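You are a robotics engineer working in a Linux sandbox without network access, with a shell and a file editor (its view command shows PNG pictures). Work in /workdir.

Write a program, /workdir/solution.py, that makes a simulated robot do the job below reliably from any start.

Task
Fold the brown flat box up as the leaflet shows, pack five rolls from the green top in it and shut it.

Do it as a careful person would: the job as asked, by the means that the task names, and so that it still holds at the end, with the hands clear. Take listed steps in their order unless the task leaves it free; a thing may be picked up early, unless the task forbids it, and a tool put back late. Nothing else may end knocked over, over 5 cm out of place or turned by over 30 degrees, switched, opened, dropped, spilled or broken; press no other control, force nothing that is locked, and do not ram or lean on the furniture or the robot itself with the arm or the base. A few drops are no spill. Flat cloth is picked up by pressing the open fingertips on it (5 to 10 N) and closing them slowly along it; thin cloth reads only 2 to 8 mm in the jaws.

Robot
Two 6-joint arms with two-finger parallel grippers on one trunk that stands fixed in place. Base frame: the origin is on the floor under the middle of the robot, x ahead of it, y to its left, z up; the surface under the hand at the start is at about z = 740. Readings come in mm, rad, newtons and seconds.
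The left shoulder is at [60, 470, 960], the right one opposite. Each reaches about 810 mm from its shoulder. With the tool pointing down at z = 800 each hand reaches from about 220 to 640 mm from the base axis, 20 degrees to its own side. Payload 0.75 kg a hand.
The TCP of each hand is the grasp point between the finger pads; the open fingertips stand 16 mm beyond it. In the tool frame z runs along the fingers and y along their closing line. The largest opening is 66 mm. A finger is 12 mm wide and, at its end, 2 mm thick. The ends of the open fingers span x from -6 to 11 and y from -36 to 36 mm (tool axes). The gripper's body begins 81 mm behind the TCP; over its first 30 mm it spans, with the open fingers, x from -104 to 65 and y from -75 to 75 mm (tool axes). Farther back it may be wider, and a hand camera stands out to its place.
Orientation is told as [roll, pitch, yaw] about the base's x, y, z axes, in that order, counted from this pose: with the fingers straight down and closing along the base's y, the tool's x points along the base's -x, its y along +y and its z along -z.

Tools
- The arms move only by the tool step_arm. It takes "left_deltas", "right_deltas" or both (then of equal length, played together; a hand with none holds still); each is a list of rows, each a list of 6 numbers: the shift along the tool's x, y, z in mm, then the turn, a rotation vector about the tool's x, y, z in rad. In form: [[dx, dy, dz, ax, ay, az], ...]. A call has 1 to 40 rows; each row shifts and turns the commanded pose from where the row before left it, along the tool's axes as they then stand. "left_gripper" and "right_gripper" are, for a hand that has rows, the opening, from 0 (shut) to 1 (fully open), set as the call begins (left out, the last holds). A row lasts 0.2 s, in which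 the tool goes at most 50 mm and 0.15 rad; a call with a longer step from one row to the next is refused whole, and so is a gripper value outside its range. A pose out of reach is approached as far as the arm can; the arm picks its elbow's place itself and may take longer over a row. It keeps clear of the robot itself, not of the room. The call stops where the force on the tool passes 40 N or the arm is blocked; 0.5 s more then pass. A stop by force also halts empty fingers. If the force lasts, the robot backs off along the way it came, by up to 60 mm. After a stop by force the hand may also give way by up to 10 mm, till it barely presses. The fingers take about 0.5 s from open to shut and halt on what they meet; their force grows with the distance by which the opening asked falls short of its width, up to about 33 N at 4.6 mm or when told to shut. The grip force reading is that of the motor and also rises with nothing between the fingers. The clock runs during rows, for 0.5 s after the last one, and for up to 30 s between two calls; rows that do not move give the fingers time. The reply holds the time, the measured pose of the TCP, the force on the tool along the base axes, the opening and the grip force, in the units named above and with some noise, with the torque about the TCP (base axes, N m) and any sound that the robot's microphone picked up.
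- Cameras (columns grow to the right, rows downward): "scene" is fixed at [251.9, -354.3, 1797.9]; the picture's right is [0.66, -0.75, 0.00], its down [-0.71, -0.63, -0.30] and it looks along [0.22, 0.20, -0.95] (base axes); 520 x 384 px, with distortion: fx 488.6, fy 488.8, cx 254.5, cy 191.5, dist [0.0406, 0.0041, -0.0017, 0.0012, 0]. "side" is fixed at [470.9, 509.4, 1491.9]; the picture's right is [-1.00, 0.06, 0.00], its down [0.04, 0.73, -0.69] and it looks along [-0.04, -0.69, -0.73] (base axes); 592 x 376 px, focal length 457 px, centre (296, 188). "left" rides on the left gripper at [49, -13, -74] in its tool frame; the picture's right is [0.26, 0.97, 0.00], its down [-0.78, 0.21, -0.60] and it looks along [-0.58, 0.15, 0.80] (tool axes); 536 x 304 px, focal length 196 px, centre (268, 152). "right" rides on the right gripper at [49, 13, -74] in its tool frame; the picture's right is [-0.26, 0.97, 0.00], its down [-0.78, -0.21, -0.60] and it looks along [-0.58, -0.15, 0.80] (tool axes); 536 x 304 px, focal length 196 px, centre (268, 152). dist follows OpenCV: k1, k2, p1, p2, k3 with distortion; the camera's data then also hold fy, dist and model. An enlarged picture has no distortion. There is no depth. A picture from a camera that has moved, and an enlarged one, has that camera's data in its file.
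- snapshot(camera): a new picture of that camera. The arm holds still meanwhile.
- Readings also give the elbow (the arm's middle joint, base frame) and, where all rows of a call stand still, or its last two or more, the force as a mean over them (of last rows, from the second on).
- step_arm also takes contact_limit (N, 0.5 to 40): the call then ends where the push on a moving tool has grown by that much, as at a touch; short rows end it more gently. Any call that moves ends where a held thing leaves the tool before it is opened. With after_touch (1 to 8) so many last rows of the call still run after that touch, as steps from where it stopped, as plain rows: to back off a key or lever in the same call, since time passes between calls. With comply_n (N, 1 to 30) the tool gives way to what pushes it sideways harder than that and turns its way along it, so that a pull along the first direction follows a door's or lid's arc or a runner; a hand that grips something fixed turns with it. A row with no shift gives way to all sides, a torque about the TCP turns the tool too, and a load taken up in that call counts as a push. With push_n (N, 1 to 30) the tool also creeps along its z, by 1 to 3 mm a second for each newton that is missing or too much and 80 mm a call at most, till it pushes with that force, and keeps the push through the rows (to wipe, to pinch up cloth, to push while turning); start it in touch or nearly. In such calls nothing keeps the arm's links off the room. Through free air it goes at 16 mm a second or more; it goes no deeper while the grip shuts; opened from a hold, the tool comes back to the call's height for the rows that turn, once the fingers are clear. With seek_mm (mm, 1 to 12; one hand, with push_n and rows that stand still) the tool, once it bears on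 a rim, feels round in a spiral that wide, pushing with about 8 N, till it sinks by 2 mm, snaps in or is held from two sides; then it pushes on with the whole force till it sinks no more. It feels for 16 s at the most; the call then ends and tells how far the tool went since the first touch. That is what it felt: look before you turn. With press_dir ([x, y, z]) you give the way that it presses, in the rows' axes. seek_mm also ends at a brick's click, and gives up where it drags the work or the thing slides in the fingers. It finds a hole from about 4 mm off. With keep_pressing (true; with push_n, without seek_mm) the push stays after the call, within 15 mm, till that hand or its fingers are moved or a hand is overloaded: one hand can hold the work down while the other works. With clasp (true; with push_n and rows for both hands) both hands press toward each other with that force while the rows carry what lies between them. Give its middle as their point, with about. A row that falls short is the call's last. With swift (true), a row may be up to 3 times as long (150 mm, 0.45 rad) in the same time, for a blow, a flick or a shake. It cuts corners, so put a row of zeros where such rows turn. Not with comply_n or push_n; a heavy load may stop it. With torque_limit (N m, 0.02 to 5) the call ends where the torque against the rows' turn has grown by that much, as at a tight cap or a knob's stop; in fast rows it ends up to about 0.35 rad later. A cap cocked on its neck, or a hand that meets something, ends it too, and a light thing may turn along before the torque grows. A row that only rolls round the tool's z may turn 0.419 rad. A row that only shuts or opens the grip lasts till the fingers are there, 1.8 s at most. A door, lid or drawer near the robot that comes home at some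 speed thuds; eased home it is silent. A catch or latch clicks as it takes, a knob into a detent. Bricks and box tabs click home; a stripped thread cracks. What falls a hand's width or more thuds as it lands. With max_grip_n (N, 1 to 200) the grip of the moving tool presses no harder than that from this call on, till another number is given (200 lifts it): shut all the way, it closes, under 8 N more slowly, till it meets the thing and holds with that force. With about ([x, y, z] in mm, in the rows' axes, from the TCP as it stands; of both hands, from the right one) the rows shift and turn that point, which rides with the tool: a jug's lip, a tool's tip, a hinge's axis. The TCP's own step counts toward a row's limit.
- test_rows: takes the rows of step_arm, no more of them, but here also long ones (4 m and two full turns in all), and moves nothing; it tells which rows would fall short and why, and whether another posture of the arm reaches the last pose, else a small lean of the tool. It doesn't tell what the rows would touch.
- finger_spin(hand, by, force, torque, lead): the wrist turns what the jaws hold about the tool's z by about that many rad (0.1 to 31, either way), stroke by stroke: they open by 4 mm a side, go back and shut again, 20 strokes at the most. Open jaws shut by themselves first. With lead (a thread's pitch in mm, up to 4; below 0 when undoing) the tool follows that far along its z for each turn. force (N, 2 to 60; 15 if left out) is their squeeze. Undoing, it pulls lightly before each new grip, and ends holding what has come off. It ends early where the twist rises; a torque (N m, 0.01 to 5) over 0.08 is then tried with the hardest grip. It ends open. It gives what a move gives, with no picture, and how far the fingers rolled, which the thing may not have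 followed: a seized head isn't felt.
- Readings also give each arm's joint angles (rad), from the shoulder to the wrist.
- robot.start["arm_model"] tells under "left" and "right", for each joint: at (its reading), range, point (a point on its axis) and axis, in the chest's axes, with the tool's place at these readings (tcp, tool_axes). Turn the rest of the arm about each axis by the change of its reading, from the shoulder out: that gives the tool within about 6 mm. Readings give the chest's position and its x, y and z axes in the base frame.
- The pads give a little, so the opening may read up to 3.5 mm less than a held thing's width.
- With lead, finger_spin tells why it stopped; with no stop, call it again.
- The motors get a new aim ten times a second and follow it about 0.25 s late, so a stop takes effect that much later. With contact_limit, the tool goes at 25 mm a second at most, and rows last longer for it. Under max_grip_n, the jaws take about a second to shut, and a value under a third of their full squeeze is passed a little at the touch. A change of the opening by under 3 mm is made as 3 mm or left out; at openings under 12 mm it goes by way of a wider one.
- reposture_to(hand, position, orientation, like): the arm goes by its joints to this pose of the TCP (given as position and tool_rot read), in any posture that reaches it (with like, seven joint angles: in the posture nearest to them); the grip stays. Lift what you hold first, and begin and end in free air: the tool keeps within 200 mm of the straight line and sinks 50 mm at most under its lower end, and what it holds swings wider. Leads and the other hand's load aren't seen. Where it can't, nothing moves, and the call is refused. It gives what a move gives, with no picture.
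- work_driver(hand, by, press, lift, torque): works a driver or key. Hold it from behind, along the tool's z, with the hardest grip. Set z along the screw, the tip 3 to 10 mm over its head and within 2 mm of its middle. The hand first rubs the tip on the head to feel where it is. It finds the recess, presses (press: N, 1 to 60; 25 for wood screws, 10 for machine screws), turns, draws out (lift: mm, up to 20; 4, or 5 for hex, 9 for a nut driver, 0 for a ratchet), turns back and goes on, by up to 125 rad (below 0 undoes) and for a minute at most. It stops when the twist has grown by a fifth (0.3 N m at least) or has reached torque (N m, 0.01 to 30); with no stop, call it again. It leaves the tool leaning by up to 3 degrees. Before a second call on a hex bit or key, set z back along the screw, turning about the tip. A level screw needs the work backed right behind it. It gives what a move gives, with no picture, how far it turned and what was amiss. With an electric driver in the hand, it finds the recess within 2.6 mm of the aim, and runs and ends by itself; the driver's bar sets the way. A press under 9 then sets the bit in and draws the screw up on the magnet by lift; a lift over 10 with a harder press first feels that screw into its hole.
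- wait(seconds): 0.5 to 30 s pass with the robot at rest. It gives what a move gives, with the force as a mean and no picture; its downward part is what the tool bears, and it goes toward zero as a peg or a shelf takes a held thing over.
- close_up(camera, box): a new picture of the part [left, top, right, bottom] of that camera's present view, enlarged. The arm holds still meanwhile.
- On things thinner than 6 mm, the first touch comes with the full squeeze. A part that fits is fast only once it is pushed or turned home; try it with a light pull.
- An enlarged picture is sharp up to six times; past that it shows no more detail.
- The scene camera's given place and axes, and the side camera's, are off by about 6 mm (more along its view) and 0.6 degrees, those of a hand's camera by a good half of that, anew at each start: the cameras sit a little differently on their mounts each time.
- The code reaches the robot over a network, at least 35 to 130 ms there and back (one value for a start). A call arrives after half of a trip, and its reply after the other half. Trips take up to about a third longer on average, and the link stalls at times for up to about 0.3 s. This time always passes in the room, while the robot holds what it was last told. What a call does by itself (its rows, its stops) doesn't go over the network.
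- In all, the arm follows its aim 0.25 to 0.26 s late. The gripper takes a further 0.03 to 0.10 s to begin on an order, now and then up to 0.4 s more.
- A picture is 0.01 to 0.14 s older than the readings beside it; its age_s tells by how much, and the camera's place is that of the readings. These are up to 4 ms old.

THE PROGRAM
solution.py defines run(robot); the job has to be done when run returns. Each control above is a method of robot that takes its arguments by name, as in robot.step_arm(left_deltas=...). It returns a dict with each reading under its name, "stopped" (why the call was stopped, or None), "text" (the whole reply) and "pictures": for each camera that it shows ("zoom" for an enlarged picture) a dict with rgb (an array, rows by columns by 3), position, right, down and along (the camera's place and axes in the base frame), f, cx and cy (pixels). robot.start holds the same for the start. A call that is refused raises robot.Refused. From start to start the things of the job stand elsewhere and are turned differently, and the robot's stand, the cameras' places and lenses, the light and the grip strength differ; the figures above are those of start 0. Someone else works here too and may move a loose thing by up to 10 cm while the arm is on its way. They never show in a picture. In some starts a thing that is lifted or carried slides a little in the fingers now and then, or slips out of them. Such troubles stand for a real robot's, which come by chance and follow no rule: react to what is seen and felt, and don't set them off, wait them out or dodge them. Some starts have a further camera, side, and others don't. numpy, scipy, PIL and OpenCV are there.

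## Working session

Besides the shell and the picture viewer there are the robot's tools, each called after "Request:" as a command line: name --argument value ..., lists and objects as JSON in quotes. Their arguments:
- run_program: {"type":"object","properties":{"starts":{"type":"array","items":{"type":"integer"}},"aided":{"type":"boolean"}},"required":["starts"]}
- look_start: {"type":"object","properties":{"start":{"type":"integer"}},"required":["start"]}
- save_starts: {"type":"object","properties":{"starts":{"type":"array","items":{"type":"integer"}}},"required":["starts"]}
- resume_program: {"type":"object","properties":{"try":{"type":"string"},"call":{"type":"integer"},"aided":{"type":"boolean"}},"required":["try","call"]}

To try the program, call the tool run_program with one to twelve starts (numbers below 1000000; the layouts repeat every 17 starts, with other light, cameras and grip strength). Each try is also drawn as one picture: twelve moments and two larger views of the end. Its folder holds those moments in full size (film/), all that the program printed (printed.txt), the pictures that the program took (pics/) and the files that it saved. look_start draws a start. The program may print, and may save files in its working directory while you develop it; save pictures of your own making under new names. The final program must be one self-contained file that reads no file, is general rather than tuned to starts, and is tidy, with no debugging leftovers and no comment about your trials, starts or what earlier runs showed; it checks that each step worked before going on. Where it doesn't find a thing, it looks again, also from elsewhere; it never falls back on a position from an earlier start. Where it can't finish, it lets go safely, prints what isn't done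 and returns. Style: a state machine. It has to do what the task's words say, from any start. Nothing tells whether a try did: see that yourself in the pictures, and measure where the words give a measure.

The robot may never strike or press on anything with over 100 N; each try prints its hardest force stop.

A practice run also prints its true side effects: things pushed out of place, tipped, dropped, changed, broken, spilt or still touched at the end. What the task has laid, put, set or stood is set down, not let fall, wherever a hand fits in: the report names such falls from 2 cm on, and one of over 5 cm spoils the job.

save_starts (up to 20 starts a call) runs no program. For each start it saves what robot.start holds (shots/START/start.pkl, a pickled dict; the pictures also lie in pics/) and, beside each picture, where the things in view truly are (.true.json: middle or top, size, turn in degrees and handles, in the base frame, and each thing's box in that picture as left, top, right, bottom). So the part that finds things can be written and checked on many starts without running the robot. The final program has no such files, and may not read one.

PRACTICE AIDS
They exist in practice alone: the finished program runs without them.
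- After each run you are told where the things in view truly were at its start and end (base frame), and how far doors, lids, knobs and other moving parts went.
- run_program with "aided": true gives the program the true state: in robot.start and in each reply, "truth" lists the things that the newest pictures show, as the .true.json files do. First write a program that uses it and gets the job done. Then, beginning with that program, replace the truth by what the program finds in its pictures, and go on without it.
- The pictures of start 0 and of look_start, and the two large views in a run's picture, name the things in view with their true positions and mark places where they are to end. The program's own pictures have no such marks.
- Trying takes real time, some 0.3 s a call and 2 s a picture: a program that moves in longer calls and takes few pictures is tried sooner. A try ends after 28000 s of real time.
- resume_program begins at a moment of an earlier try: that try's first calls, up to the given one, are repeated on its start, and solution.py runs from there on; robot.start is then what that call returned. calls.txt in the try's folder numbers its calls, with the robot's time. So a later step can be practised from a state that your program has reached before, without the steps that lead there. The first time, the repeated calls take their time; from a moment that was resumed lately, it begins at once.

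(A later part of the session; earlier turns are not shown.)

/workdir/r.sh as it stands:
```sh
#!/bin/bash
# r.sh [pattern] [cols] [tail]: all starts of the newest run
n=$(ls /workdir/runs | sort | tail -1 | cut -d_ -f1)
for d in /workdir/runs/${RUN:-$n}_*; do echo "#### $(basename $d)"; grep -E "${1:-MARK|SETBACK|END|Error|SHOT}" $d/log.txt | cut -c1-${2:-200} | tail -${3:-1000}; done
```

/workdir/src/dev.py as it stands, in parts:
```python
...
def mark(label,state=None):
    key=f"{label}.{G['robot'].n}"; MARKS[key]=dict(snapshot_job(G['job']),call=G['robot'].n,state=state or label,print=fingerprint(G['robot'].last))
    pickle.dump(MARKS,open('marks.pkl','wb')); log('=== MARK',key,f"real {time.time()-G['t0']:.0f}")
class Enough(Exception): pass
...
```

Request:
run_program --starts '[0,1,3,4,5,7,11,15]' --aided true

```text
start 0: the program ran to its end; ended at 1330 s after 830 calls; force stops 5, the hardest at 49 N; side effects: band box front is still touched; band box lid is still touched; picture: runs/070_start0/film.png
truly, at the start (base frame, mm): brown flat box middle [449.0, -232.0, 741.0], turned -158.0 degrees; roll middle [477.0, 123.0, 750.0], turned 84.0 degrees; brown flat box inside top [449.0, -234.0, 743.0], turned -158.0 degrees; roll middle [327.0, 9.0, 750.0], turned -101.0 degrees; roll middle [566.0, 120.0, 750.0], turned 94.0 degrees; roll middle [440.0, 27.0, 750.0], turned 35.0 degrees; roll middle [355.0, 140.0, 750.0], turned -27.0 degrees; brown flat box right front ear middle [285.0, -182.0, 741.0], turned to -0.0 degrees (shut 90.0, open 0.0); brown flat box wall top middle [397.0, -104.0, 741.0], turned to -0.0 degrees (shut 90.0, open 0.0); brown flat box front wall middle [409.0, -132.0, 741.0], turned to -0.0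 degrees (shut 90.0, open 0.0); brown flat box inner wall middle [387.0, -77.0, 741.0], turned to -0.0 degrees (shut 90.0, open 0.0); brown flat box right side middle [325.0, -282.0, 741.0], turned to 0.0 degrees (shut 90.0, open 0.0); brown flat box left front ear middle [532.0, -83.0, 741.0], turned to -0.0 degrees (shut 90.0, open 0.0); brown flat box right back ear middle [365.0, -382.0, 741.0], turned to 0.0 degrees (shut 90.0, open 0.0); brown flat box back wall middle [489.0, -333.0, 741.0], turned to -0.0 degrees (shut 90.0, open 0.0); brown flat box left side middle [572.0, -183.0, 741.0], turned to 0.0 degrees (shut 90.0, open 0.0)
truly, at the end (base frame, mm): brown flat box middle [453.0, 88.0, 741.0], turned -164.0 degrees; roll middle [511.0, 65.0, 753.0], turned -51.0 degrees; brown flat box inside top [453.0, 86.0, 743.0], turned -164.0 degrees; roll middle [488.0, 142.0, 753.0], turned 51.0 degrees; roll middle [417.0, 35.0, 753.0], turned 55.0 degrees; roll middle [393.0, 115.0, 753.0], turned 12.0 degrees; roll middle [452.0, 90.0, 753.0], turned -31.0 degrees; brown flat box wall top middle [431.0, 164.0, 795.0], turned to 81.6 degrees (shut 90.0, open 0.0); brown flat box front wall middle [430.0, 167.0, 768.0], turned to 89.6 degrees (shut 90.0, open 0.0); brown flat box lid middle [471.0, 24.0, 855.0], turned to 56.2 degrees (shut 90.0, open 0.0); brown flat box inner wall middle [432.0, 160.0, 769.0], turned to 97.5 degrees (shut 90.0, open 0.0); brown flat box left front ear middle [506.0, 185.0, 769.0], turned to 89.6 degrees (shut 90.0, open 0.0); brown flat box right front ear middle [356.0, 142.0, 769.0], turned to 90.0 degrees (shut 90.0, open 0.0); brown flat box lid flap middle [454.0, 83.0, 918.0], turned to 67.2 degrees (shut 90.0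, open 0.0); brown flat box back wall middle [478.0, -2.0, 765.0], turned to 64.1 degrees (shut 90.0, open 0.0); brown flat box left lid wing middle [564.0, 71.0, 848.0], turned to 88.8 degrees (shut 90.0, open 0.0)
truly, parts that move: brown flat box right front ear turns from 90 (shut) to 0 (open) degrees: -0 at the start, -9.9 to 118.5 on the way, 90 at the end; brown flat box wall top turns from 90 (shut) to 0 (open) degrees: -0 at the start, -0.1 to 98.5 on the way, 81.6 at the end; brown flat box front wall turns from 90 (shut) to 0 (open) degrees: -0 at the start, -0.4 to 90.6 on the way, 89.6 at the end; brown flat box inner wall turns from 90 (shut) to 0 (open) degrees: -0 at the start, -1.4 to 109.2 on the way, 97.5 at the end; brown flat box right side turns from 90 (shut) to 0 (open) degrees: 0 at the start, 0 to 139.4 on the way, 88.7 at the end; brown flat box left front ear turns from 90 (shut) to 0 (open) degrees: -0 at the start, -9.5 to 117.5 on the way, 89.6 at the end; brown flat box right back ear turns from 90 (shut) to 0 (open) degrees: 0 at the start, -9.8 to 165.3 on the way, 86.2 at the end; brown flat box back wall turns from 90 (shut) to 0 (open) degrees: -0 at the start, -2 to 90.5 on the way, 64.1 at the end

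start 1: the program ran to its end; ended at 985 s after 653 calls; force stops 1, the hardest at 40 N; side effects: band box inner is still touched; picture: runs/070_start1/film.png
truly, at the start (base frame, mm): brown flat box middle [531.0, -317.0, 741.0], turned 179.0 degrees; roll middle [351.0, 13.0, 750.0], turned -102.0 degrees; brown flat box inside top [531.0, -319.0, 743.0], turned 179.0 degrees; roll middle [556.0, 134.0, 750.0], turned 54.0 degrees; roll middle [578.0, -17.0, 750.0], turned 122.0 degrees; roll middle [490.0, -44.0, 750.0], turned -22.0 degrees; roll middle [433.0, 121.0, 750.0], turned -58.0 degrees; brown flat box right side middle [398.0, -314.0, 741.0], turned to 0.0 degrees (shut 90.0, open 0.0); brown flat box right front ear middle [401.0, -207.0, 741.0], turned to -0.0 degrees (shut 90.0, open 0.0); brown flat box front wall middle [534.0, -209.0, 741.0], turned to -0.0 degrees (shut 90.0, open 0.0); brown flat box right back ear middle [396.0, -422.0, 741.0], turned to 0.0 degrees (shut 90.0, open 0.0); brown flat box back wall middle [529.0, -425.0, 741.0], turned to -0.0 degrees (shut 90.0, open 0.0); brown flat box wall top middle [534.0, -179.0, 741.0], turned to -0.0 degrees (shut 90.0, open 0.0); brown flat box inner wall middle [535.0, -150.0, 741.0], turned to -0.0 degrees (shut 90.0, open 0.0); brown flat box left side middle [665.0, -320.0, 741.0], turned to 0.0 degrees (shut 90.0, open 0.0); brown flat box left front ear middle [667.0, -212.0, 741.0], turned to -0.0 degrees (shut 90.0, open 0.0)
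truly, at the end (base frame, mm): brown flat box middle [434.0, -141.0, 741.0], turned -180.0 degrees; roll middle [330.0, 215.0, 750.0], turned 44.0 degrees; brown flat box inside top [434.0, -143.0, 743.0], turned -180.0 degrees; roll middle [398.0, 213.0, 750.0], turned -52.0 degrees; roll middle [460.0, 214.0, 750.0], turned -77.0 degrees; roll middle [526.0, 215.0, 750.0], turned 163.0 degrees; roll middle [593.0, 215.0, 750.0], turned 2.0 degrees; brown flat box inner wall middle [434.0, -52.0, 801.0], turned to 46.3 degrees (shut 90.0, open 0.0); brown flat box right front ear middle [348.0, -58.0, 774.0], turned to 78.1 degrees (shut 90.0, open 0.0); brown flat box wall top middle [433.0, -28.0, 786.0], turned to 55.1 degrees (shut 90.0, open 0.0); brown flat box front wall middle [433.0, -43.0, 762.0], turned to 51.4 degrees (shut 90.0, open 0.0); brown flat box left side middle [547.0, -140.0, 767.0], turned to 75.8 degrees (shut 90.0, open 0.0); brown flat box left front ear middle [519.0, -56.0, 774.0], turned to 77.8 degrees (shut 90.0, open 0.0); brown flat box left back ear middle [524.0, -234.0, 773.0], turned to 58.6 degrees (shut 90.0, open 0.0); brown flat box right side middle [321.0, -142.0, 767.0], turned to 75.6 degrees (shut 90.0, open 0.0); brown flat box back wall middle [435.0, -250.0, 741.0], turned to 0.0 degrees (shut 90.0, open 0.0)
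truly, parts that move: brown flat box right side turns from 90 (shut) to 0 (open) degrees: 0 at the start, 0 to 138.5 on the way, 75.6 at the end; brown flat box right front ear turns from 90 (shut) to 0 (open) degrees: -0 at the start, -7.8 to 139.5 on the way, 78.1 at the end; brown flat box front wall turns from 90 (shut) to 0 (open) degrees: -0 at the start, -0.2 to 90.7 on the way, 51.4 at the end; brown flat box right back ear turns from 90 (shut) to 0 (open) degrees: 0 at the start, -7.8 to 109.4 on the way, 56.4 at the end; brown flat box back wall turns from 90 (shut) to 0 (open) degrees: -0 at the start, -1.9 to 2.7 on the way, 0 at the end; brown flat box wall top turns from 90 (shut) to 0 (open) degrees: -0 at the start, -0 to 98.5 on the way, 55.1 at the end; brown flat box inner wall turns from 90 (shut) to 0 (open) degrees: -0 at the start, -0.1 to 83.7 on the way, 46.3 at the end; brown flat box left side turns from 90 (shut) to 0 (open) degrees: 0 at the start, 0 to 141.9 on the way, 75.8 at the end

start 3: the program ran to its end; ended at 647 s after 442 calls; force stops 1, the hardest at 40 N; side effects: band box is still touched; picture: runs/070_start3/film.png
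truly, at the start (base frame, mm): brown flat box middle [439.0, -175.0, 741.0], turned -178.0 degrees; roll middle [385.0, 89.0, 750.0], turned -90.0 degrees; brown flat box inside top [439.0, -176.0, 743.0], turned -178.0 degrees; roll middle [476.0, 84.0, 750.0], turned 18.0 degrees; roll middle [625.0, 83.0, 750.0], turned 81.0 degrees; roll middle [556.0, 180.0, 750.0], turned 83.0 degrees; roll middle [418.0, 168.0, 750.0], turned -23.0 degrees; brown flat box right front ear middle [303.0, -71.0, 741.0], turned to -0.0 degrees (shut 90.0, open 0.0); brown flat box right side middle [306.0, -179.0, 741.0], turned to 0.0 degrees (shut 90.0, open 0.0); brown flat box front wall middle [436.0, -66.0, 741.0], turned to -0.0 degrees (shut 90.0, open 0.0); brown flat box wall top middle [435.0, -37.0, 741.0], turned to -0.0 degrees (shut 90.0, open 0.0); brown flat box inner wall middle [434.0, -7.0, 741.0], turned to -0.0 degrees (shut 90.0, open 0.0); brown flat box right back ear middle [309.0, -286.0, 741.0], turned to 0.0 degrees (shut 90.0, open 0.0); brown flat box back wall middle [442.0, -283.0, 741.0], turned to -0.0 degrees (shut 90.0, open 0.0); brown flat box left front ear middle [568.0, -63.0, 741.0], turned to -0.0 degrees (shut 90.0, open 0.0); brown flat box left side middle [572.0, -171.0, 741.0], turned to 0.0 degrees (shut 90.0, open 0.0)
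truly, at the end (base frame, mm): brown flat box middle [426.0, -120.0, 741.0], turned 180.0 degrees; roll middle [334.0, 209.0, 750.0], turned -84.0 degrees; brown flat box inside top [426.0, -121.0, 743.0], turned 180.0 degrees; roll middle [469.0, 207.0, 750.0], turned 48.0 degrees; roll middle [392.0, 229.0, 750.0], turned 89.0 degrees; roll middle [556.0, 180.0, 750.0], turned 83.0 degrees; roll middle [418.0, 168.0, 750.0], turned -23.0 degrees; brown flat box right front ear middle [331.0, -20.0, 773.0], turned to 44.5 degrees (shut 90.0, open 0.0); brown flat box front wall middle [426.0, -12.0, 748.0], turned to 14.3 degrees (shut 90.0, open 0.0); brown flat box wall top middle [426.0, 16.0, 757.0], turned to 36.6 degrees (shut 90.0, open 0.0); brown flat box left side middle [540.0, -120.0, 767.0], turned to 72.1 degrees (shut 90.0, open 0.0); brown flat box inner wall middle [426.0, 33.0, 781.0], turned to 3.3 degrees (shut 90.0, open 0.0); brown flat box left back ear middle [516.0, -212.0, 775.0], turned to 60.7 degrees (shut 90.0, open 0.0); brown flat box right side middle [312.0, -120.0, 767.0], turned to 73.4 degrees (shut 90.0, open 0.0); brown flat box left front ear middle [516.0, -27.0, 775.0], turned to 60.1 degrees (shut 90.0, open 0.0); brown flat box back wall middle [426.0, -228.0, 741.0], turned to 0.0 degrees (shut 90.0, open 0.0)
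truly, parts that move: brown flat box right front ear turns from 90 (shut) to 0 (open) degrees: -0 at the start, -6.3 to 115.9 on the way, 44.5 at the end; brown flat box right side turns from 90 (shut) to 0 (open) degrees: 0 at the start, 0 to 138.1 on the way, 73.4 at the end; brown flat box front wall turns from 90 (shut) to 0 (open) degrees: -0 at the start, -0.2 to 89.6 on the way, 14.3 at the end; brown flat box wall top turns from 90 (shut) to 0 (open) degrees: -0 at the start, -0.1 to 47.2 on the way, 36.6 at the end; brown flat box inner wall turns from 90 (shut) to 0 (open) degrees: -0 at the start, -1.5 to 16.7 on the way, 3.3 at the end; brown flat box right back ear turns from 90 (shut) to 0 (open) degrees: 0 at the start, -6.3 to 116.3 on the way, 61.5 at the end; brown flat box back wall turns from 90 (shut) to 0 (open) degrees: -0 at the start, -0.4 to 2.2 on the way, 0 at the end; brown flat box left front ear turns from 90 (shut) to 0 (open) degrees: -0 at the start, -3.5 to 114.1 on the way, 60.1 at the end

start 4: the program ran to its end; ended at 716 s after 453 calls; force stops 0; side effects: band box is still touched; picture: runs/070_start4/film.png
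truly, at the start (base frame, mm): brown flat box middle [448.0, -245.0, 741.0], turned -153.0 degrees; roll middle [291.0, 26.0, 750.0], turned -94.0 degrees; brown flat box inside top [449.0, -246.0, 743.0], turned -153.0 degrees; roll middle [322.0, 142.0, 750.0], turned -15.0 degrees; roll middle [461.0, 38.0, 750.0], turned -16.0 degrees; roll middle [487.0, 123.0, 750.0], turned 118.0 degrees; roll middle [460.0, 256.0, 750.0], turned 69.0 degrees; brown flat box right front ear middle [281.0, -210.0, 741.0], turned to -0.0 degrees (shut 90.0, open 0.0); brown flat box front wall middle [399.0, -148.0, 741.0], turned to -0.0 degrees (shut 90.0, open 0.0); brown flat box right side middle [330.0, -306.0, 741.0], turned to 0.0 degrees (shut 90.0, open 0.0); brown flat box wall top middle [385.0, -122.0, 741.0], turned to -0.0 degrees (shut 90.0, open 0.0); brown flat box inner wall middle [372.0, -96.0, 741.0], turned to -0.0 degrees (shut 90.0, open 0.0); brown flat box right back ear middle [379.0, -401.0, 741.0], turned to 0.0 degrees (shut 90.0, open 0.0); brown flat box back wall middle [498.0, -341.0, 741.0], turned to -0.0 degrees (shut 90.0, open 0.0); brown flat box left front ear middle [517.0, -88.0, 741.0], turned to -0.0 degrees (shut 90.0, open 0.0); brown flat box left side middle [567.0, -184.0, 741.0], turned to 0.0 degrees (shut 90.0, open 0.0)
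truly, at the end (base frame, mm): brown flat box middle [410.0, -114.0, 741.0], turned -180.0 degrees; roll middle [291.0, 210.0, 750.0], turned -12.0 degrees; brown flat box inside top [410.0, -115.0, 743.0], turned -180.0 degrees; roll middle [357.0, 208.0, 750.0], turned 115.0 degrees; roll middle [423.0, 205.0, 750.0], turned 34.0 degrees; roll middle [512.0, 207.0, 750.0], turned -60.0 degrees; roll middle [460.0, 256.0, 750.0], turned 69.0 degrees; brown flat box back wall middle [410.0, -222.0, 741.0], turned to 0.1 degrees (shut 90.0, open 0.0); brown flat box right back ear middle [322.0, -205.0, 774.0], turned to 62.5 degrees (shut 90.0, open 0.0); brown flat box left back ear middle [499.0, -206.0, 774.0], turned to 60.7 degrees (shut 90.0, open 0.0); brown flat box inner wall middle [410.0, 39.0, 782.0], turned to -0.1 degrees (shut 90.0, open 0.0); brown flat box right side middle [297.0, -114.0, 767.0], turned to 75.4 degrees (shut 90.0, open 0.0); brown flat box left side middle [524.0, -114.0, 767.0], turned to 74.3 degrees (shut 90.0, open 0.0); brown flat box right front ear middle [320.0, -19.0, 773.0], turned to 56.0 degrees (shut 90.0, open 0.0); brown flat box wall top middle [410.0, 21.0, 759.0], turned to 36.7 degrees (shut 90.0, open 0.0); brown flat box front wall middle [410.0, -6.0, 749.0], turned to 15.8 degrees (shut 90.0, open 0.0)
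truly, parts that move: brown flat box right front ear turns from 90 (shut) to 0 (open) degrees: -0 at the start, -19 to 112.6 on the way, 56 at the end; brown flat box front wall turns from 90 (shut) to 0 (open) degrees: -0 at the start, -0.2 to 87.1 on the way, 15.8 at the end; brown flat box right side turns from 90 (shut) to 0 (open) degrees: 0 at the start, 0 to 143.4 on the way, 75.4 at the end; brown flat box wall top turns from 90 (shut) to 0 (open) degrees: -0 at the start, -0 to 54.6 on the way, 36.7 at the end; brown flat box inner wall turns from 90 (shut) to 0 (open) degrees: -0 at the start, -1.2 to 14.9 on the way, -0.1 at the end; brown flat box right back ear turns from 90 (shut) to 0 (open) degrees: 0 at the start, -19 to 119.5 on the way, 62.5 at the end; brown flat box back wall turns from 90 (shut) to 0 (open) degrees: -0 at the start, -0.3 to 2.9 on the way, 0.1 at the end; brown flat box left front ear turns from 90 (shut) to 0 (open) degrees: -0 at the start, -12.7 to 106.5 on the way, 52.9 at the end

start 5: the program ran to its end; ended at 1023 s after 647 calls; force stops 1, the hardest at 40 N; side effects: band box front is still touched; band box roll is still touched; picture: runs/070_start5/film.png
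truly, at the start (base frame, mm): brown flat box middle [481.0, -305.0, 741.0], turned -163.0 degrees; roll middle [437.0, -16.0, 750.0], turned 14.0 degrees; brown flat box inside top [481.0, -306.0, 743.0], turned -163.0 degrees; roll middle [361.0, -34.0, 750.0], turned -86.0 degrees; roll middle [390.0, 119.0, 750.0], turned -11.0 degrees; roll middle [506.0, 76.0, 750.0], turned 55.0 degrees; roll middle [592.0, -81.0, 750.0], turned 110.0 degrees; brown flat box right side middle [353.0, -344.0, 741.0], turned to 0.0 degrees (shut 90.0, open 0.0); brown flat box right front ear middle [322.0, -241.0, 741.0], turned to -0.0 degrees (shut 90.0, open 0.0); brown flat box front wall middle [449.0, -201.0, 741.0], turned to -0.0 degrees (shut 90.0, open 0.0); brown flat box wall top middle [440.0, -172.0, 741.0], turned to -0.0 degrees (shut 90.0, open 0.0); brown flat box inner wall middle [431.0, -144.0, 741.0], turned to -0.0 degrees (shut 90.0, open 0.0); brown flat box right back ear middle [385.0, -446.0, 741.0], turned to 0.0 degrees (shut 90.0, open 0.0); brown flat box back wall middle [512.0, -408.0, 741.0], turned to -0.0 degrees (shut 90.0, open 0.0); brown flat box left side middle [608.0, -265.0, 741.0], turned to 0.0 degrees (shut 90.0, open 0.0); brown flat box left front ear middle [576.0, -163.0, 741.0], turned to -0.0 degrees (shut 90.0, open 0.0)
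truly, at the end (base frame, mm): brown flat box middle [439.0, -166.0, 742.0], turned 178.0 degrees; roll middle [283.0, 211.0, 750.0], turned -17.0 degrees; brown flat box inside top [439.0, -168.0, 743.0], turned 178.0 degrees; roll middle [352.0, 211.0, 750.0], turned 59.0 degrees; roll middle [417.0, 214.0, 750.0], turned 31.0 degrees; roll middle [480.0, 210.0, 750.0], turned 18.0 degrees; roll middle [548.0, 213.0, 750.0], turned 157.0 degrees; brown flat box wall top middle [442.0, -35.0, 766.0], turned to 41.9 degrees (shut 90.0, open 0.0); brown flat box front wall middle [442.0, -60.0, 752.0], turned to 23.8 degrees (shut 90.0, open 0.0); brown flat box inner wall middle [442.0, -47.0, 791.0], turned to 57.0 degrees (shut 90.0, open 0.0); brown flat box right front ear middle [351.0, -70.0, 774.0], turned to 57.5 degrees (shut 90.0, open 0.0); brown flat box left side middle [550.0, -169.0, 768.0], turned to 80.3 degrees (shut 90.0, open 0.0); brown flat box left front ear middle [525.0, -80.0, 772.0], turned to 69.1 degrees (shut 90.0, open 0.0); brown flat box left back ear middle [523.0, -263.0, 772.0], turned to 56.5 degrees (shut 90.0, open 0.0); brown flat box right side middle [325.0, -163.0, 767.0], turned to 73.9 degrees (shut 90.0, open 0.0); brown flat box back wall middle [436.0, -275.0, 742.0], turned to -0.1 degrees (shut 90.0, open 0.0)
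truly, parts that move: brown flat box right side turns from 90 (shut) to 0 (open) degrees: 0 at the start, 0 to 138.2 on the way, 73.9 at the end; brown flat box right front ear turns from 90 (shut) to 0 (open) degrees: -0 at the start, -6.7 to 112.8 on the way, 57.5 at the end; brown flat box front wall turns from 90 (shut) to 0 (open) degrees: -0 at the start, -0.2 to 91.3 on the way, 23.8 at the end; brown flat box wall top turns from 90 (shut) to 0 (open) degrees: -0 at the start, -0.1 to 98.1 on the way, 41.9 at the end; brown flat box inner wall turns from 90 (shut) to 0 (open) degrees: -0 at the start, -0.1 to 109 on the way, 57 at the end; brown flat box right back ear turns from 90 (shut) to 0 (open) degrees: 0 at the start, -6.7 to 108.5 on the way, 58.7 at the end; brown flat box back wall turns from 90 (shut) to 0 (open) degrees: -0 at the start, -1.4 to 2.1 on the way, -0.1 at the end; brown flat box left side turns from 90 (shut) to 0 (open) degrees: 0 at the start, 0 to 144.7 on the way, 80.3 at the end

start 7: the program ran to its end; ended at 945 s after 615 calls; force stops 0; side effects: none; picture: runs/070_start7/film.png
truly, at the start (base frame, mm): brown flat box middle [447.0, -117.0, 741.0], turned 138.0 degrees; roll middle [539.0, 266.0, 750.0], turned 88.0 degrees; brown flat box inside top [446.0, -119.0, 743.0], turned 138.0 degrees; roll middle [321.0, 251.0, 750.0], turned -20.0 degrees; roll middle [431.0, 160.0, 750.0], turned -4.0 degrees; roll middle [559.0, 164.0, 750.0], turned 111.0 degrees; roll middle [328.0, 173.0, 750.0], turned -90.0 degrees; brown flat box right back ear middle [276.0, -108.0, 741.0], turned to 0.0 degrees (shut 90.0, open 0.0); brown flat box right side middle [349.0, -28.0, 741.0], turned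 to 0.0 degrees (shut 90.0, open 0.0); brown flat box back wall middle [375.0, -198.0, 741.0], turned to -0.0 degrees (shut 90.0, open 0.0); brown flat box right lid wing middle [212.0, -194.0, 741.0], turned to 0.0 degrees (shut 90.0, open 0.0); brown flat box right front ear middle [421.0, 52.0, 741.0], turned to -0.0 degrees (shut 90.0, open 0.0); brown flat box lid middle [305.0, -274.0, 741.0], turned to -0.0 degrees (shut 90.0, open 0.0); brown flat box front wall middle [520.0, -37.0, 741.0], turned to -0.0 degrees (shut 90.0, open 0.0); brown flat box wall top middle [540.0, -15.0, 741.0], turned to -0.0 degrees (shut 90.0, open 0.0); brown flat box left back ear middle [474.0, -286.0, 741.0], turned to 0.0 degrees (shut 90.0, open 0.0)
truly, at the end (base frame, mm): brown flat box middle [420.0, -117.0, 741.0], turned -179.0 degrees; roll middle [372.0, 217.0, 750.0], turned 174.0 degrees; brown flat box inside top [420.0, -119.0, 743.0], turned -179.0 degrees; roll middle [438.0, 213.0, 750.0], turned 1.0 degrees; roll middle [328.0, 173.0, 750.0], turned -90.0 degrees; roll middle [321.0, 251.0, 750.0], turned -20.0 degrees; roll middle [539.0, 266.0, 750.0], turned 88.0 degrees; brown flat box right front ear middle [332.0, -33.0, 775.0], turned to 75.2 degrees (shut 90.0, open 0.0); brown flat box front wall middle [419.0, -19.0, 762.0], turned to 51.3 degrees (shut 90.0, open 0.0); brown flat box inner wall middle [419.0, -27.0, 803.0], turned to 39.9 degrees (shut 90.0, open 0.0); brown flat box wall top middle [418.0, -4.0, 786.0], turned to 56.4 degrees (shut 90.0, open 0.0); brown flat box left side middle [534.0, -115.0, 767.0], turned to 74.0 degrees (shut 90.0, open 0.0); brown flat box left back ear middle [510.0, -207.0, 774.0], turned to 63.6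 degrees (shut 90.0, open 0.0); brown flat box right side middle [306.0, -119.0, 767.0], turned to 74.3 degrees (shut 90.0, open 0.0); brown flat box left front ear middle [505.0, -30.0, 775.0], turned to 75.1 degrees (shut 90.0, open 0.0); brown flat box back wall middle [422.0, -225.0, 741.0], turned to 0.0 degrees (shut 90.0, open 0.0)
truly, parts that move: brown flat box right back ear turns from 90 (shut) to 0 (open) degrees: 0 at the start, -3.7 to 114.9 on the way, 62.8 at the end; brown flat box right side turns from 90 (shut) to 0 (open) degrees: 0 at the start, 0 to 137.6 on the way, 74.3 at the end; brown flat box back wall turns from 90 (shut) to 0 (open) degrees: -0 at the start, -1 to 1.8 on the way, 0 at the end; brown flat box right lid wing turns from 90 (shut) to 0 (open) degrees: 0 at the start, 0 to 0.4 on the way, 0.3 at the end; brown flat box right front ear turns from 90 (shut) to 0 (open) degrees: -0 at the start, -3.6 to 133.2 on the way, 75.2 at the end; brown flat box lid turns from 90 (shut) to 0 (open) degrees: -0 at the start, -0.3 to 0.1 on the way, -0.1 at the end; brown flat box front wall turns from 90 (shut) to 0 (open) degrees: -0 at the start, -0.2 to 90.7 on the way, 51.3 at the end; brown flat box wall top turns from 90 (shut) to 0 (open) degrees: -0 at the start, -0.1 to 98 on the way, 56.4 at the end

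start 11: the program ran to its end; ended at 130 s after 102 calls; force stops 0; side effects: none; picture: runs/070_start11/film.png
truly, at the start (base frame, mm): brown flat box middle [411.0, -333.0, 741.0], turned -154.0 degrees; roll middle [450.0, 52.0, 750.0], turned 51.0 degrees; brown flat box inside top [411.0, -335.0, 743.0], turned -154.0 degrees; roll middle [335.0, 18.0, 750.0], turned -39.0 degrees; roll middle [332.0, -74.0, 750.0], turned -115.0 degrees; roll middle [564.0, -101.0, 750.0], turned 132.0 degrees; roll middle [453.0, -73.0, 750.0], turned 11.0 degrees; hinge pin middle [389.0, 472.0, 759.0], turned -90.0 degrees; hinge pin middle [427.0, 472.0, 759.0], turned -90.0 degrees; hinge pin middle [465.0, 472.0, 759.0], turned -90.0 degrees; pin rest middle [445.0, 475.0, 750.0], turned -90.0 degrees; hinge pin middle [503.0, 472.0, 759.0], turned -90.0 degrees; brown flat box back wall middle [457.0, -431.0, 741.0], turned to -0.0 degrees (shut 90.0, open 0.0); brown flat box right back ear middle [337.0, -487.0, 741.0], turned to 0.0 degrees (shut 90.0, open 0.0); brown flat box right side middle [291.0, -390.0, 741.0], turned to 0.0 degrees (shut 90.0, open 0.0); brown flat box lid middle [502.0, -524.0, 741.0], turned to 0.0 degrees (shut 90.0, open 0.0)
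truly, at the end (base frame, mm): brown flat box middle [411.0, -333.0, 741.0], turned -154.0 degrees; roll middle [289.0, 186.0, 750.0], turned 48.0 degrees; brown flat box inside top [411.0, -335.0, 743.0], turned -154.0 degrees; roll middle [349.0, 188.0, 750.0], turned -23.0 degrees; roll middle [415.0, 185.0, 750.0], turned -89.0 degrees; roll middle [481.0, 182.0, 750.0], turned 31.0 degrees; roll middle [379.0, -12.0, 750.0], turned 152.0 degrees; hinge pin middle [389.0, 472.0, 759.0], turned -90.0 degrees; brown flat box right lid wing middle [393.0, -579.0, 741.0], turned to 0.0 degrees (shut 90.0, open 0.0); hinge pin middle [427.0, 472.0, 759.0], turned -90.0 degrees; brown flat box right back ear middle [337.0, -487.0, 741.0], turned to 0.0 degrees (shut 90.0, open 0.0); hinge pin middle [465.0, 472.0, 759.0], turned -90.0 degrees; pin rest middle [445.0, 475.0, 750.0], turned -90.0 degrees; hinge pin middle [503.0, 472.0, 759.0], turned -90.0 degrees; brown flat box right side middle [291.0, -390.0, 741.0], turned to 0.0 degrees (shut 90.0, open 0.0); brown flat box lid middle [502.0, -524.0, 741.0], turned to 0.0 degrees (shut 90.0, open 0.0)
truly, parts that move: brown flat box back wall turns from 90 (shut) to 0 (open) degrees: -0 at the start, -0 to -0 on the way, -0 at the end; brown flat box right back ear turns from 90 (shut) to 0 (open) degrees: 0 at the start, 0 to 0 on the way, 0 at the end; brown flat box right side turns from 90 (shut) to 0 (open) degrees: 0 at the start, 0 to 0 on the way, 0 at the end; brown flat box lid turns from 90 (shut) to 0 (open) degrees: 0 at the start, 0 to 0 on the way, 0 at the end; brown flat box right lid wing turns from 90 (shut) to 0 (open) degrees: 0 at the start, 0 to 0 on the way, 0 at the end; brown flat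 box left back ear turns from 90 (shut) to 0 (open) degrees: 0 at the start, 0 to 0 on the way, 0 at the end; brown flat box right front ear turns from 90 (shut) to 0 (open) degrees: -0 at the start, -0 to -0 on the way, -0 at the end; brown flat box front wall turns from 90 (shut) to 0 (open) degrees: -0 at the start, -0 to -0 on the way, -0 at the end

start 15: the program ran to its end; ended at 1336 s after 833 calls; force stops 0; side effects: none; picture: runs/070_start15/film.png
truly, at the start (base frame, mm): brown flat box middle [447.0, -162.0, 741.0], turned 175.0 degrees; roll middle [390.0, 80.0, 750.0], turned 10.0 degrees; brown flat box inside top [447.0, -164.0, 743.0], turned 175.0 degrees; roll middle [491.0, 111.0, 750.0], turned 85.0 degrees; roll middle [490.0, 195.0, 750.0], turned 30.0 degrees; roll middle [272.0, 44.0, 750.0], turned -88.0 degrees; roll middle [274.0, 173.0, 750.0], turned -52.0 degrees; brown flat box right side middle [314.0, -151.0, 741.0], turned to 0.0 degrees (shut 90.0, open 0.0); brown flat box right front ear middle [323.0, -44.0, 741.0], turned to -0.0 degrees (shut 90.0, open 0.0); brown flat box front wall middle [455.0, -54.0, 741.0], turned to -0.0 degrees (shut 90.0, open 0.0); brown flat box wall top middle [458.0, -24.0, 741.0], turned to -0.0 degrees (shut 90.0, open 0.0); brown flat box right back ear middle [305.0, -259.0, 741.0], turned to 0.0 degrees (shut 90.0, open 0.0); brown flat box inner wall middle [460.0, 5.0, 741.0], turned to -0.0 degrees (shut 90.0, open 0.0); brown flat box back wall middle [438.0, -270.0, 741.0], turned to -0.0 degrees (shut 90.0, open 0.0); brown flat box left side middle [579.0, -173.0, 741.0], turned to 0.0 degrees (shut 90.0, open 0.0); brown flat box left front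 ear middle [588.0, -66.0, 741.0], turned to -0.0 degrees (shut 90.0, open 0.0)
truly, at the end (base frame, mm): brown flat box middle [370.0, -301.0, 741.0], turned -179.0 degrees; roll middle [403.0, -302.0, 753.0], turned 18.0 degrees; brown flat box inside top [371.0, -302.0, 743.0], turned -179.0 degrees; roll middle [430.0, -254.0, 753.0], turned -25.0 degrees; roll middle [310.0, -256.0, 753.0], turned -128.0 degrees; roll middle [343.0, -301.0, 753.0], turned -78.0 degrees; roll middle [374.0, -255.0, 753.0], turned 78.0 degrees; brown flat box right lid wing middle [269.0, -404.0, 855.0], turned to 86.6 degrees (shut 90.0, open 0.0); brown flat box lid flap middle [372.0, -402.0, 936.0], turned to 70.2 degrees (shut 90.0, open 0.0); brown flat box lid middle [373.0, -423.0, 852.0], turned to 50.2 degrees (shut 90.0, open 0.0); brown flat box right back ear middle [294.0, -381.0, 768.0], turned to 88.0 degrees (shut 90.0, open 0.0); brown flat box back wall middle [372.0, -403.0, 759.0], turned to 39.9 degrees (shut 90.0, open 0.0); hinge pin middle [339.0, 622.0, 759.0], turned -90.0 degrees; hinge pin middle [377.0, 622.0, 759.0], turned -90.0 degrees; hinge pin middle [415.0, 622.0, 759.0], turned -90.0 degrees; brown flat box left lid wing middle [475.0, -401.0, 855.0], turned to 87.3 degrees (shut 90.0, open 0.0)
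truly, parts that move: brown flat box right side turns from 90 (shut) to 0 (open) degrees: 0 at the start, 0 to 137.7 on the way, 89.6 at the end; brown flat box right front ear turns from 90 (shut) to 0 (open) degrees: -0 at the start, -6.1 to 118.6 on the way, 89.6 at the end; brown flat box front wall turns from 90 (shut) to 0 (open) degrees: -0 at the start, -0.2 to 90.6 on the way, 89.5 at the end; brown flat box wall top turns from 90 (shut) to 0 (open) degrees: -0 at the start, -0.1 to 98.2 on the way, 81.8 at the end; brown flat box right back ear turns from 90 (shut) to 0 (open) degrees: 0 at the start, -6.1 to 169.4 on the way, 88 at the end; brown flat box inner wall turns from 90 (shut) to 0 (open) degrees: -0 at the start, -0.1 to 110.2 on the way, 97.3 at the end; brown flat box back wall turns from 90 (shut) to 0 (open) degrees: -0 at the start, -1.5 to 90.6 on the way, 39.9 at the end; brown flat box left side turns from 90 (shut) to 0 (open) degrees: 0 at the start, 0 to 139.3 on the way, 89.6 at the end
```

```bash
cd /workdir; ./r.sh 'SETBACK|Error|MARK' 150 | sed -e 's/=== MARK //; s/ real [0-9]*//' | awk '/^####|SETBACK|Error/{printf "\n%s\n",$0;next}{printf "%s ",$0}' | grep -v '^$'
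```

```text
#### 070_start0
survey.0 clear.16 near_side.86 far_side.145 ears.234 lip.309 front_wall.348 lock.371 lid_flaps.417 back_ears.586 back_wall.620 pack.638 shut.705 check.741 
!!! SETBACK check the lid does not stay shut check:1850
shut.749 
!!! SETBACK shut stopped in row 11 (right hand): the force on the tool passed its limit at 40 N (the readings are from after the stop); the commanded 
shut.765 
!!! SETBACK shut stopped in row 1 (right hand): the force on the tool passed its limit at 44 N (the readings are from after the stop); the commanded p
shut.782 
!!! SETBACK shut stopped in row 1 (right hand): the force on the tool passed its limit at 40 N (the readings are from after the stop); the commanded p
shut.799 
!!! SETBACK shut stopped in row 1 (right hand): the force on the tool passed its limit at 49 N (the readings are from after the stop); the commanded p
shut.816 
!!! SETBACK shut stopped in row 1 (right hand): the force on the tool passed its limit at 40 N (the readings are from after the stop); the commanded p
#### 070_start1
survey.0 clear.16 near_side.101 far_side.169 ears.260 
!!! SETBACK ears the box does not look as expected observe:1294 <- look_from:1302 <- fold_ear:1450 <- ears:1691
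ears.267 lip.366 front_wall.405 lock.428 
!!! SETBACK lock a pose is out of the left hand's reach joints:806 <- plan:826 <- push:889 <- click_tabs:1567 <- lock:1714
front_wall.477 
!!! SETBACK front_wall the box does not look as expected observe:1294 <- bring:1407 <- front_wall:1700
front_wall.491 lock.507 
!!! SETBACK lock stopped in row 2 (left hand): the force on the tool passed its limit at 40 N (the readings are from after the stop); the commanded po
front_wall.546 lock.562 
!!! SETBACK lock the box does not look as expected observe:1294 <- roll_lip_over:1544 <- lock:1713
front_wall.596 lock.612 
!!! SETBACK lock a pose is out of the left hand's reach joints:806 <- plan:826 <- push:889 <- click_tabs:1567 <- lock:1714
#### 070_start11
survey.0 clear.16 
!!! SETBACK clear a roll cannot be carried to its place plan_carry:1595 <- carry:1600 <- shift_roll:1634 <- put_rolls_aside:1651 <- clear:1672
clear.87 
!!! SETBACK clear a roll cannot be carried to its place plan_carry:1595 <- carry:1600 <- shift_roll:1634 <- put_rolls_aside:1651 <- clear:1672
clear.90 
!!! SETBACK clear a roll cannot be carried to its place plan_carry:1595 <- carry:1600 <- shift_roll:1634 <- put_rolls_aside:1651 <- clear:1672
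clear.93 
!!! SETBACK clear a roll cannot be carried to its place plan_carry:1595 <- carry:1600 <- shift_roll:1634 <- put_rolls_aside:1651 <- clear:1672
clear.96 
!!! SETBACK clear a roll cannot be carried to its place plan_carry:1595 <- carry:1600 <- shift_roll:1634 <- put_rolls_aside:1651 <- clear:1672
clear.99 
!!! SETBACK clear a roll cannot be carried to its place plan_carry:1595 <- carry:1600 <- shift_roll:1634 <- put_rolls_aside:1651 <- clear:1672
#### 070_start15
survey.0 clear.16 near_side.58 far_side.139 ears.228 lip.308 
!!! SETBACK lip the box does not look as expected observe:1294 <- fold_flap:1437 <- lip:1696
lip.317 
!!! SETBACK lip the box does not look as expected observe:1294 <- fold_flap:1437 <- lip:1696
lip.326 
!!! SETBACK lip the box does not look as expected observe:1294 <- fold_flap:1437 <- lip:1696
lip.335 front_wall.374 lock.397 lid_flaps.443 back_ears.602 back_wall.636 pack.654 shut.727 check.763 
!!! SETBACK check the lid does not stay shut check:1850
shut.789 check.822 
!!! SETBACK check the box does not look as expected observe:1294 <- look_from:1302 <- check:1839
shut.830 
!!! SETBACK shut the box does not look as expected observe:1294 <- look_from:1302 <- look_at_lid:1778 <- shut:1802
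#### 070_start3
survey.0 clear.16 near_side.60 far_side.125 ears.211 
!!! SETBACK ears stopped in row 2 (right hand): the force on the tool passed its limit at 40 N (the readings are from after the stop); the commanded p
ears.286 lip.304 front_wall.370 lock.393 
!!! SETBACK lock a pose is out of the left hand's reach joints:806 <- plan:826 <- push:889 <- click_tabs:1567 <- lock:1714
#### 070_start4
survey.0 clear.16 near_side.68 far_side.135 ears.221 lip.292 front_wall.329 lock.351 
!!! SETBACK lock the box does not look as expected observe:1294 <- roll_lip_over:1544 <- lock:1713
front_wall.386 
!!! SETBACK front_wall the box does not look as expected observe:1294 <- look_from:1302 <- look_at_front:1481 <- front_wall:1703
front_wall.399 
!!! SETBACK front_wall the box does not look as expected observe:1294 <- look_from:1302 <- look_at_front:1481 <- front_wall:1703
front_wall.411 
!!! SETBACK front_wall the box does not look as expected observe:1294 <- look_from:1302 <- look_at_front:1481 <- front_wall:1703
front_wall.433 
!!! SETBACK front_wall the box does not look as expected observe:1294 <- look_from:1302 <- look_at_front:1481 <- front_wall:1703
front_wall.445 
!!! SETBACK front_wall the box does not look as expected observe:1294 <- look_from:1302 <- look_at_front:1481 <- front_wall:1703
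#### 070_start5
survey.0 clear.16 
!!! SETBACK clear stopped in row 8 (left hand): the held thing left the tool; the commanded pose is now the measured one send:876 <- move:894 <- trave
clear.44 near_side.112 far_side.178 ears.269 
!!! SETBACK ears the box does not look as expected observe:1294 <- look_from:1302 <- fold_ear:1450 <- ears:1691
ears.319 lip.382 front_wall.422 lock.445 
!!! SETBACK lock a pose is out of the left hand's reach joints:806 <- plan:826 <- push:889 <- click_tabs:1567 <- lock:1714
front_wall.496 lock.503 
!!! SETBACK lock stopped in row 2 (left hand): the force on the tool passed its limit at 40 N (the readings are from after the stop); the commanded po
front_wall.543 lock.559 
!!! SETBACK lock a pose is out of the left hand's reach joints:806 <- plan:826 <- push:889 <- click_tabs:1567 <- lock:1714
front_wall.608 lock.615 
!!! SETBACK lock a pose is out of the left hand's reach joints:806 <- plan:826 <- push:889 <- roll_lip_over:1549 <- lock:1713
#### 070_start7
survey.0 clear.16 near_side.45 
!!! SETBACK near_side the near side does not stay up fold_flap:1443 <- near_side:1679
near_side.193 far_side.271 ears.342 
!!! SETBACK ears the box does not look as expected observe:1294 <- look_from:1302 <- fold_ear:1450 <- ears:1691
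ears.392 
!!! SETBACK ears the box does not look as expected observe:1294 <- look_from:1302 <- fold_ear:1450 <- ears:1691
ears.441 
!!! SETBACK ears the box does not look as expected observe:1294 <- look_from:1302 <- fold_ear:1450 <- ears:1691
ears.473 lip.501 front_wall.541 lock.564 
!!! SETBACK lock a pose is out of the left hand's reach joints:806 <- plan:826 <- push:889 <- click_tabs:1567 <- lock:1714
```

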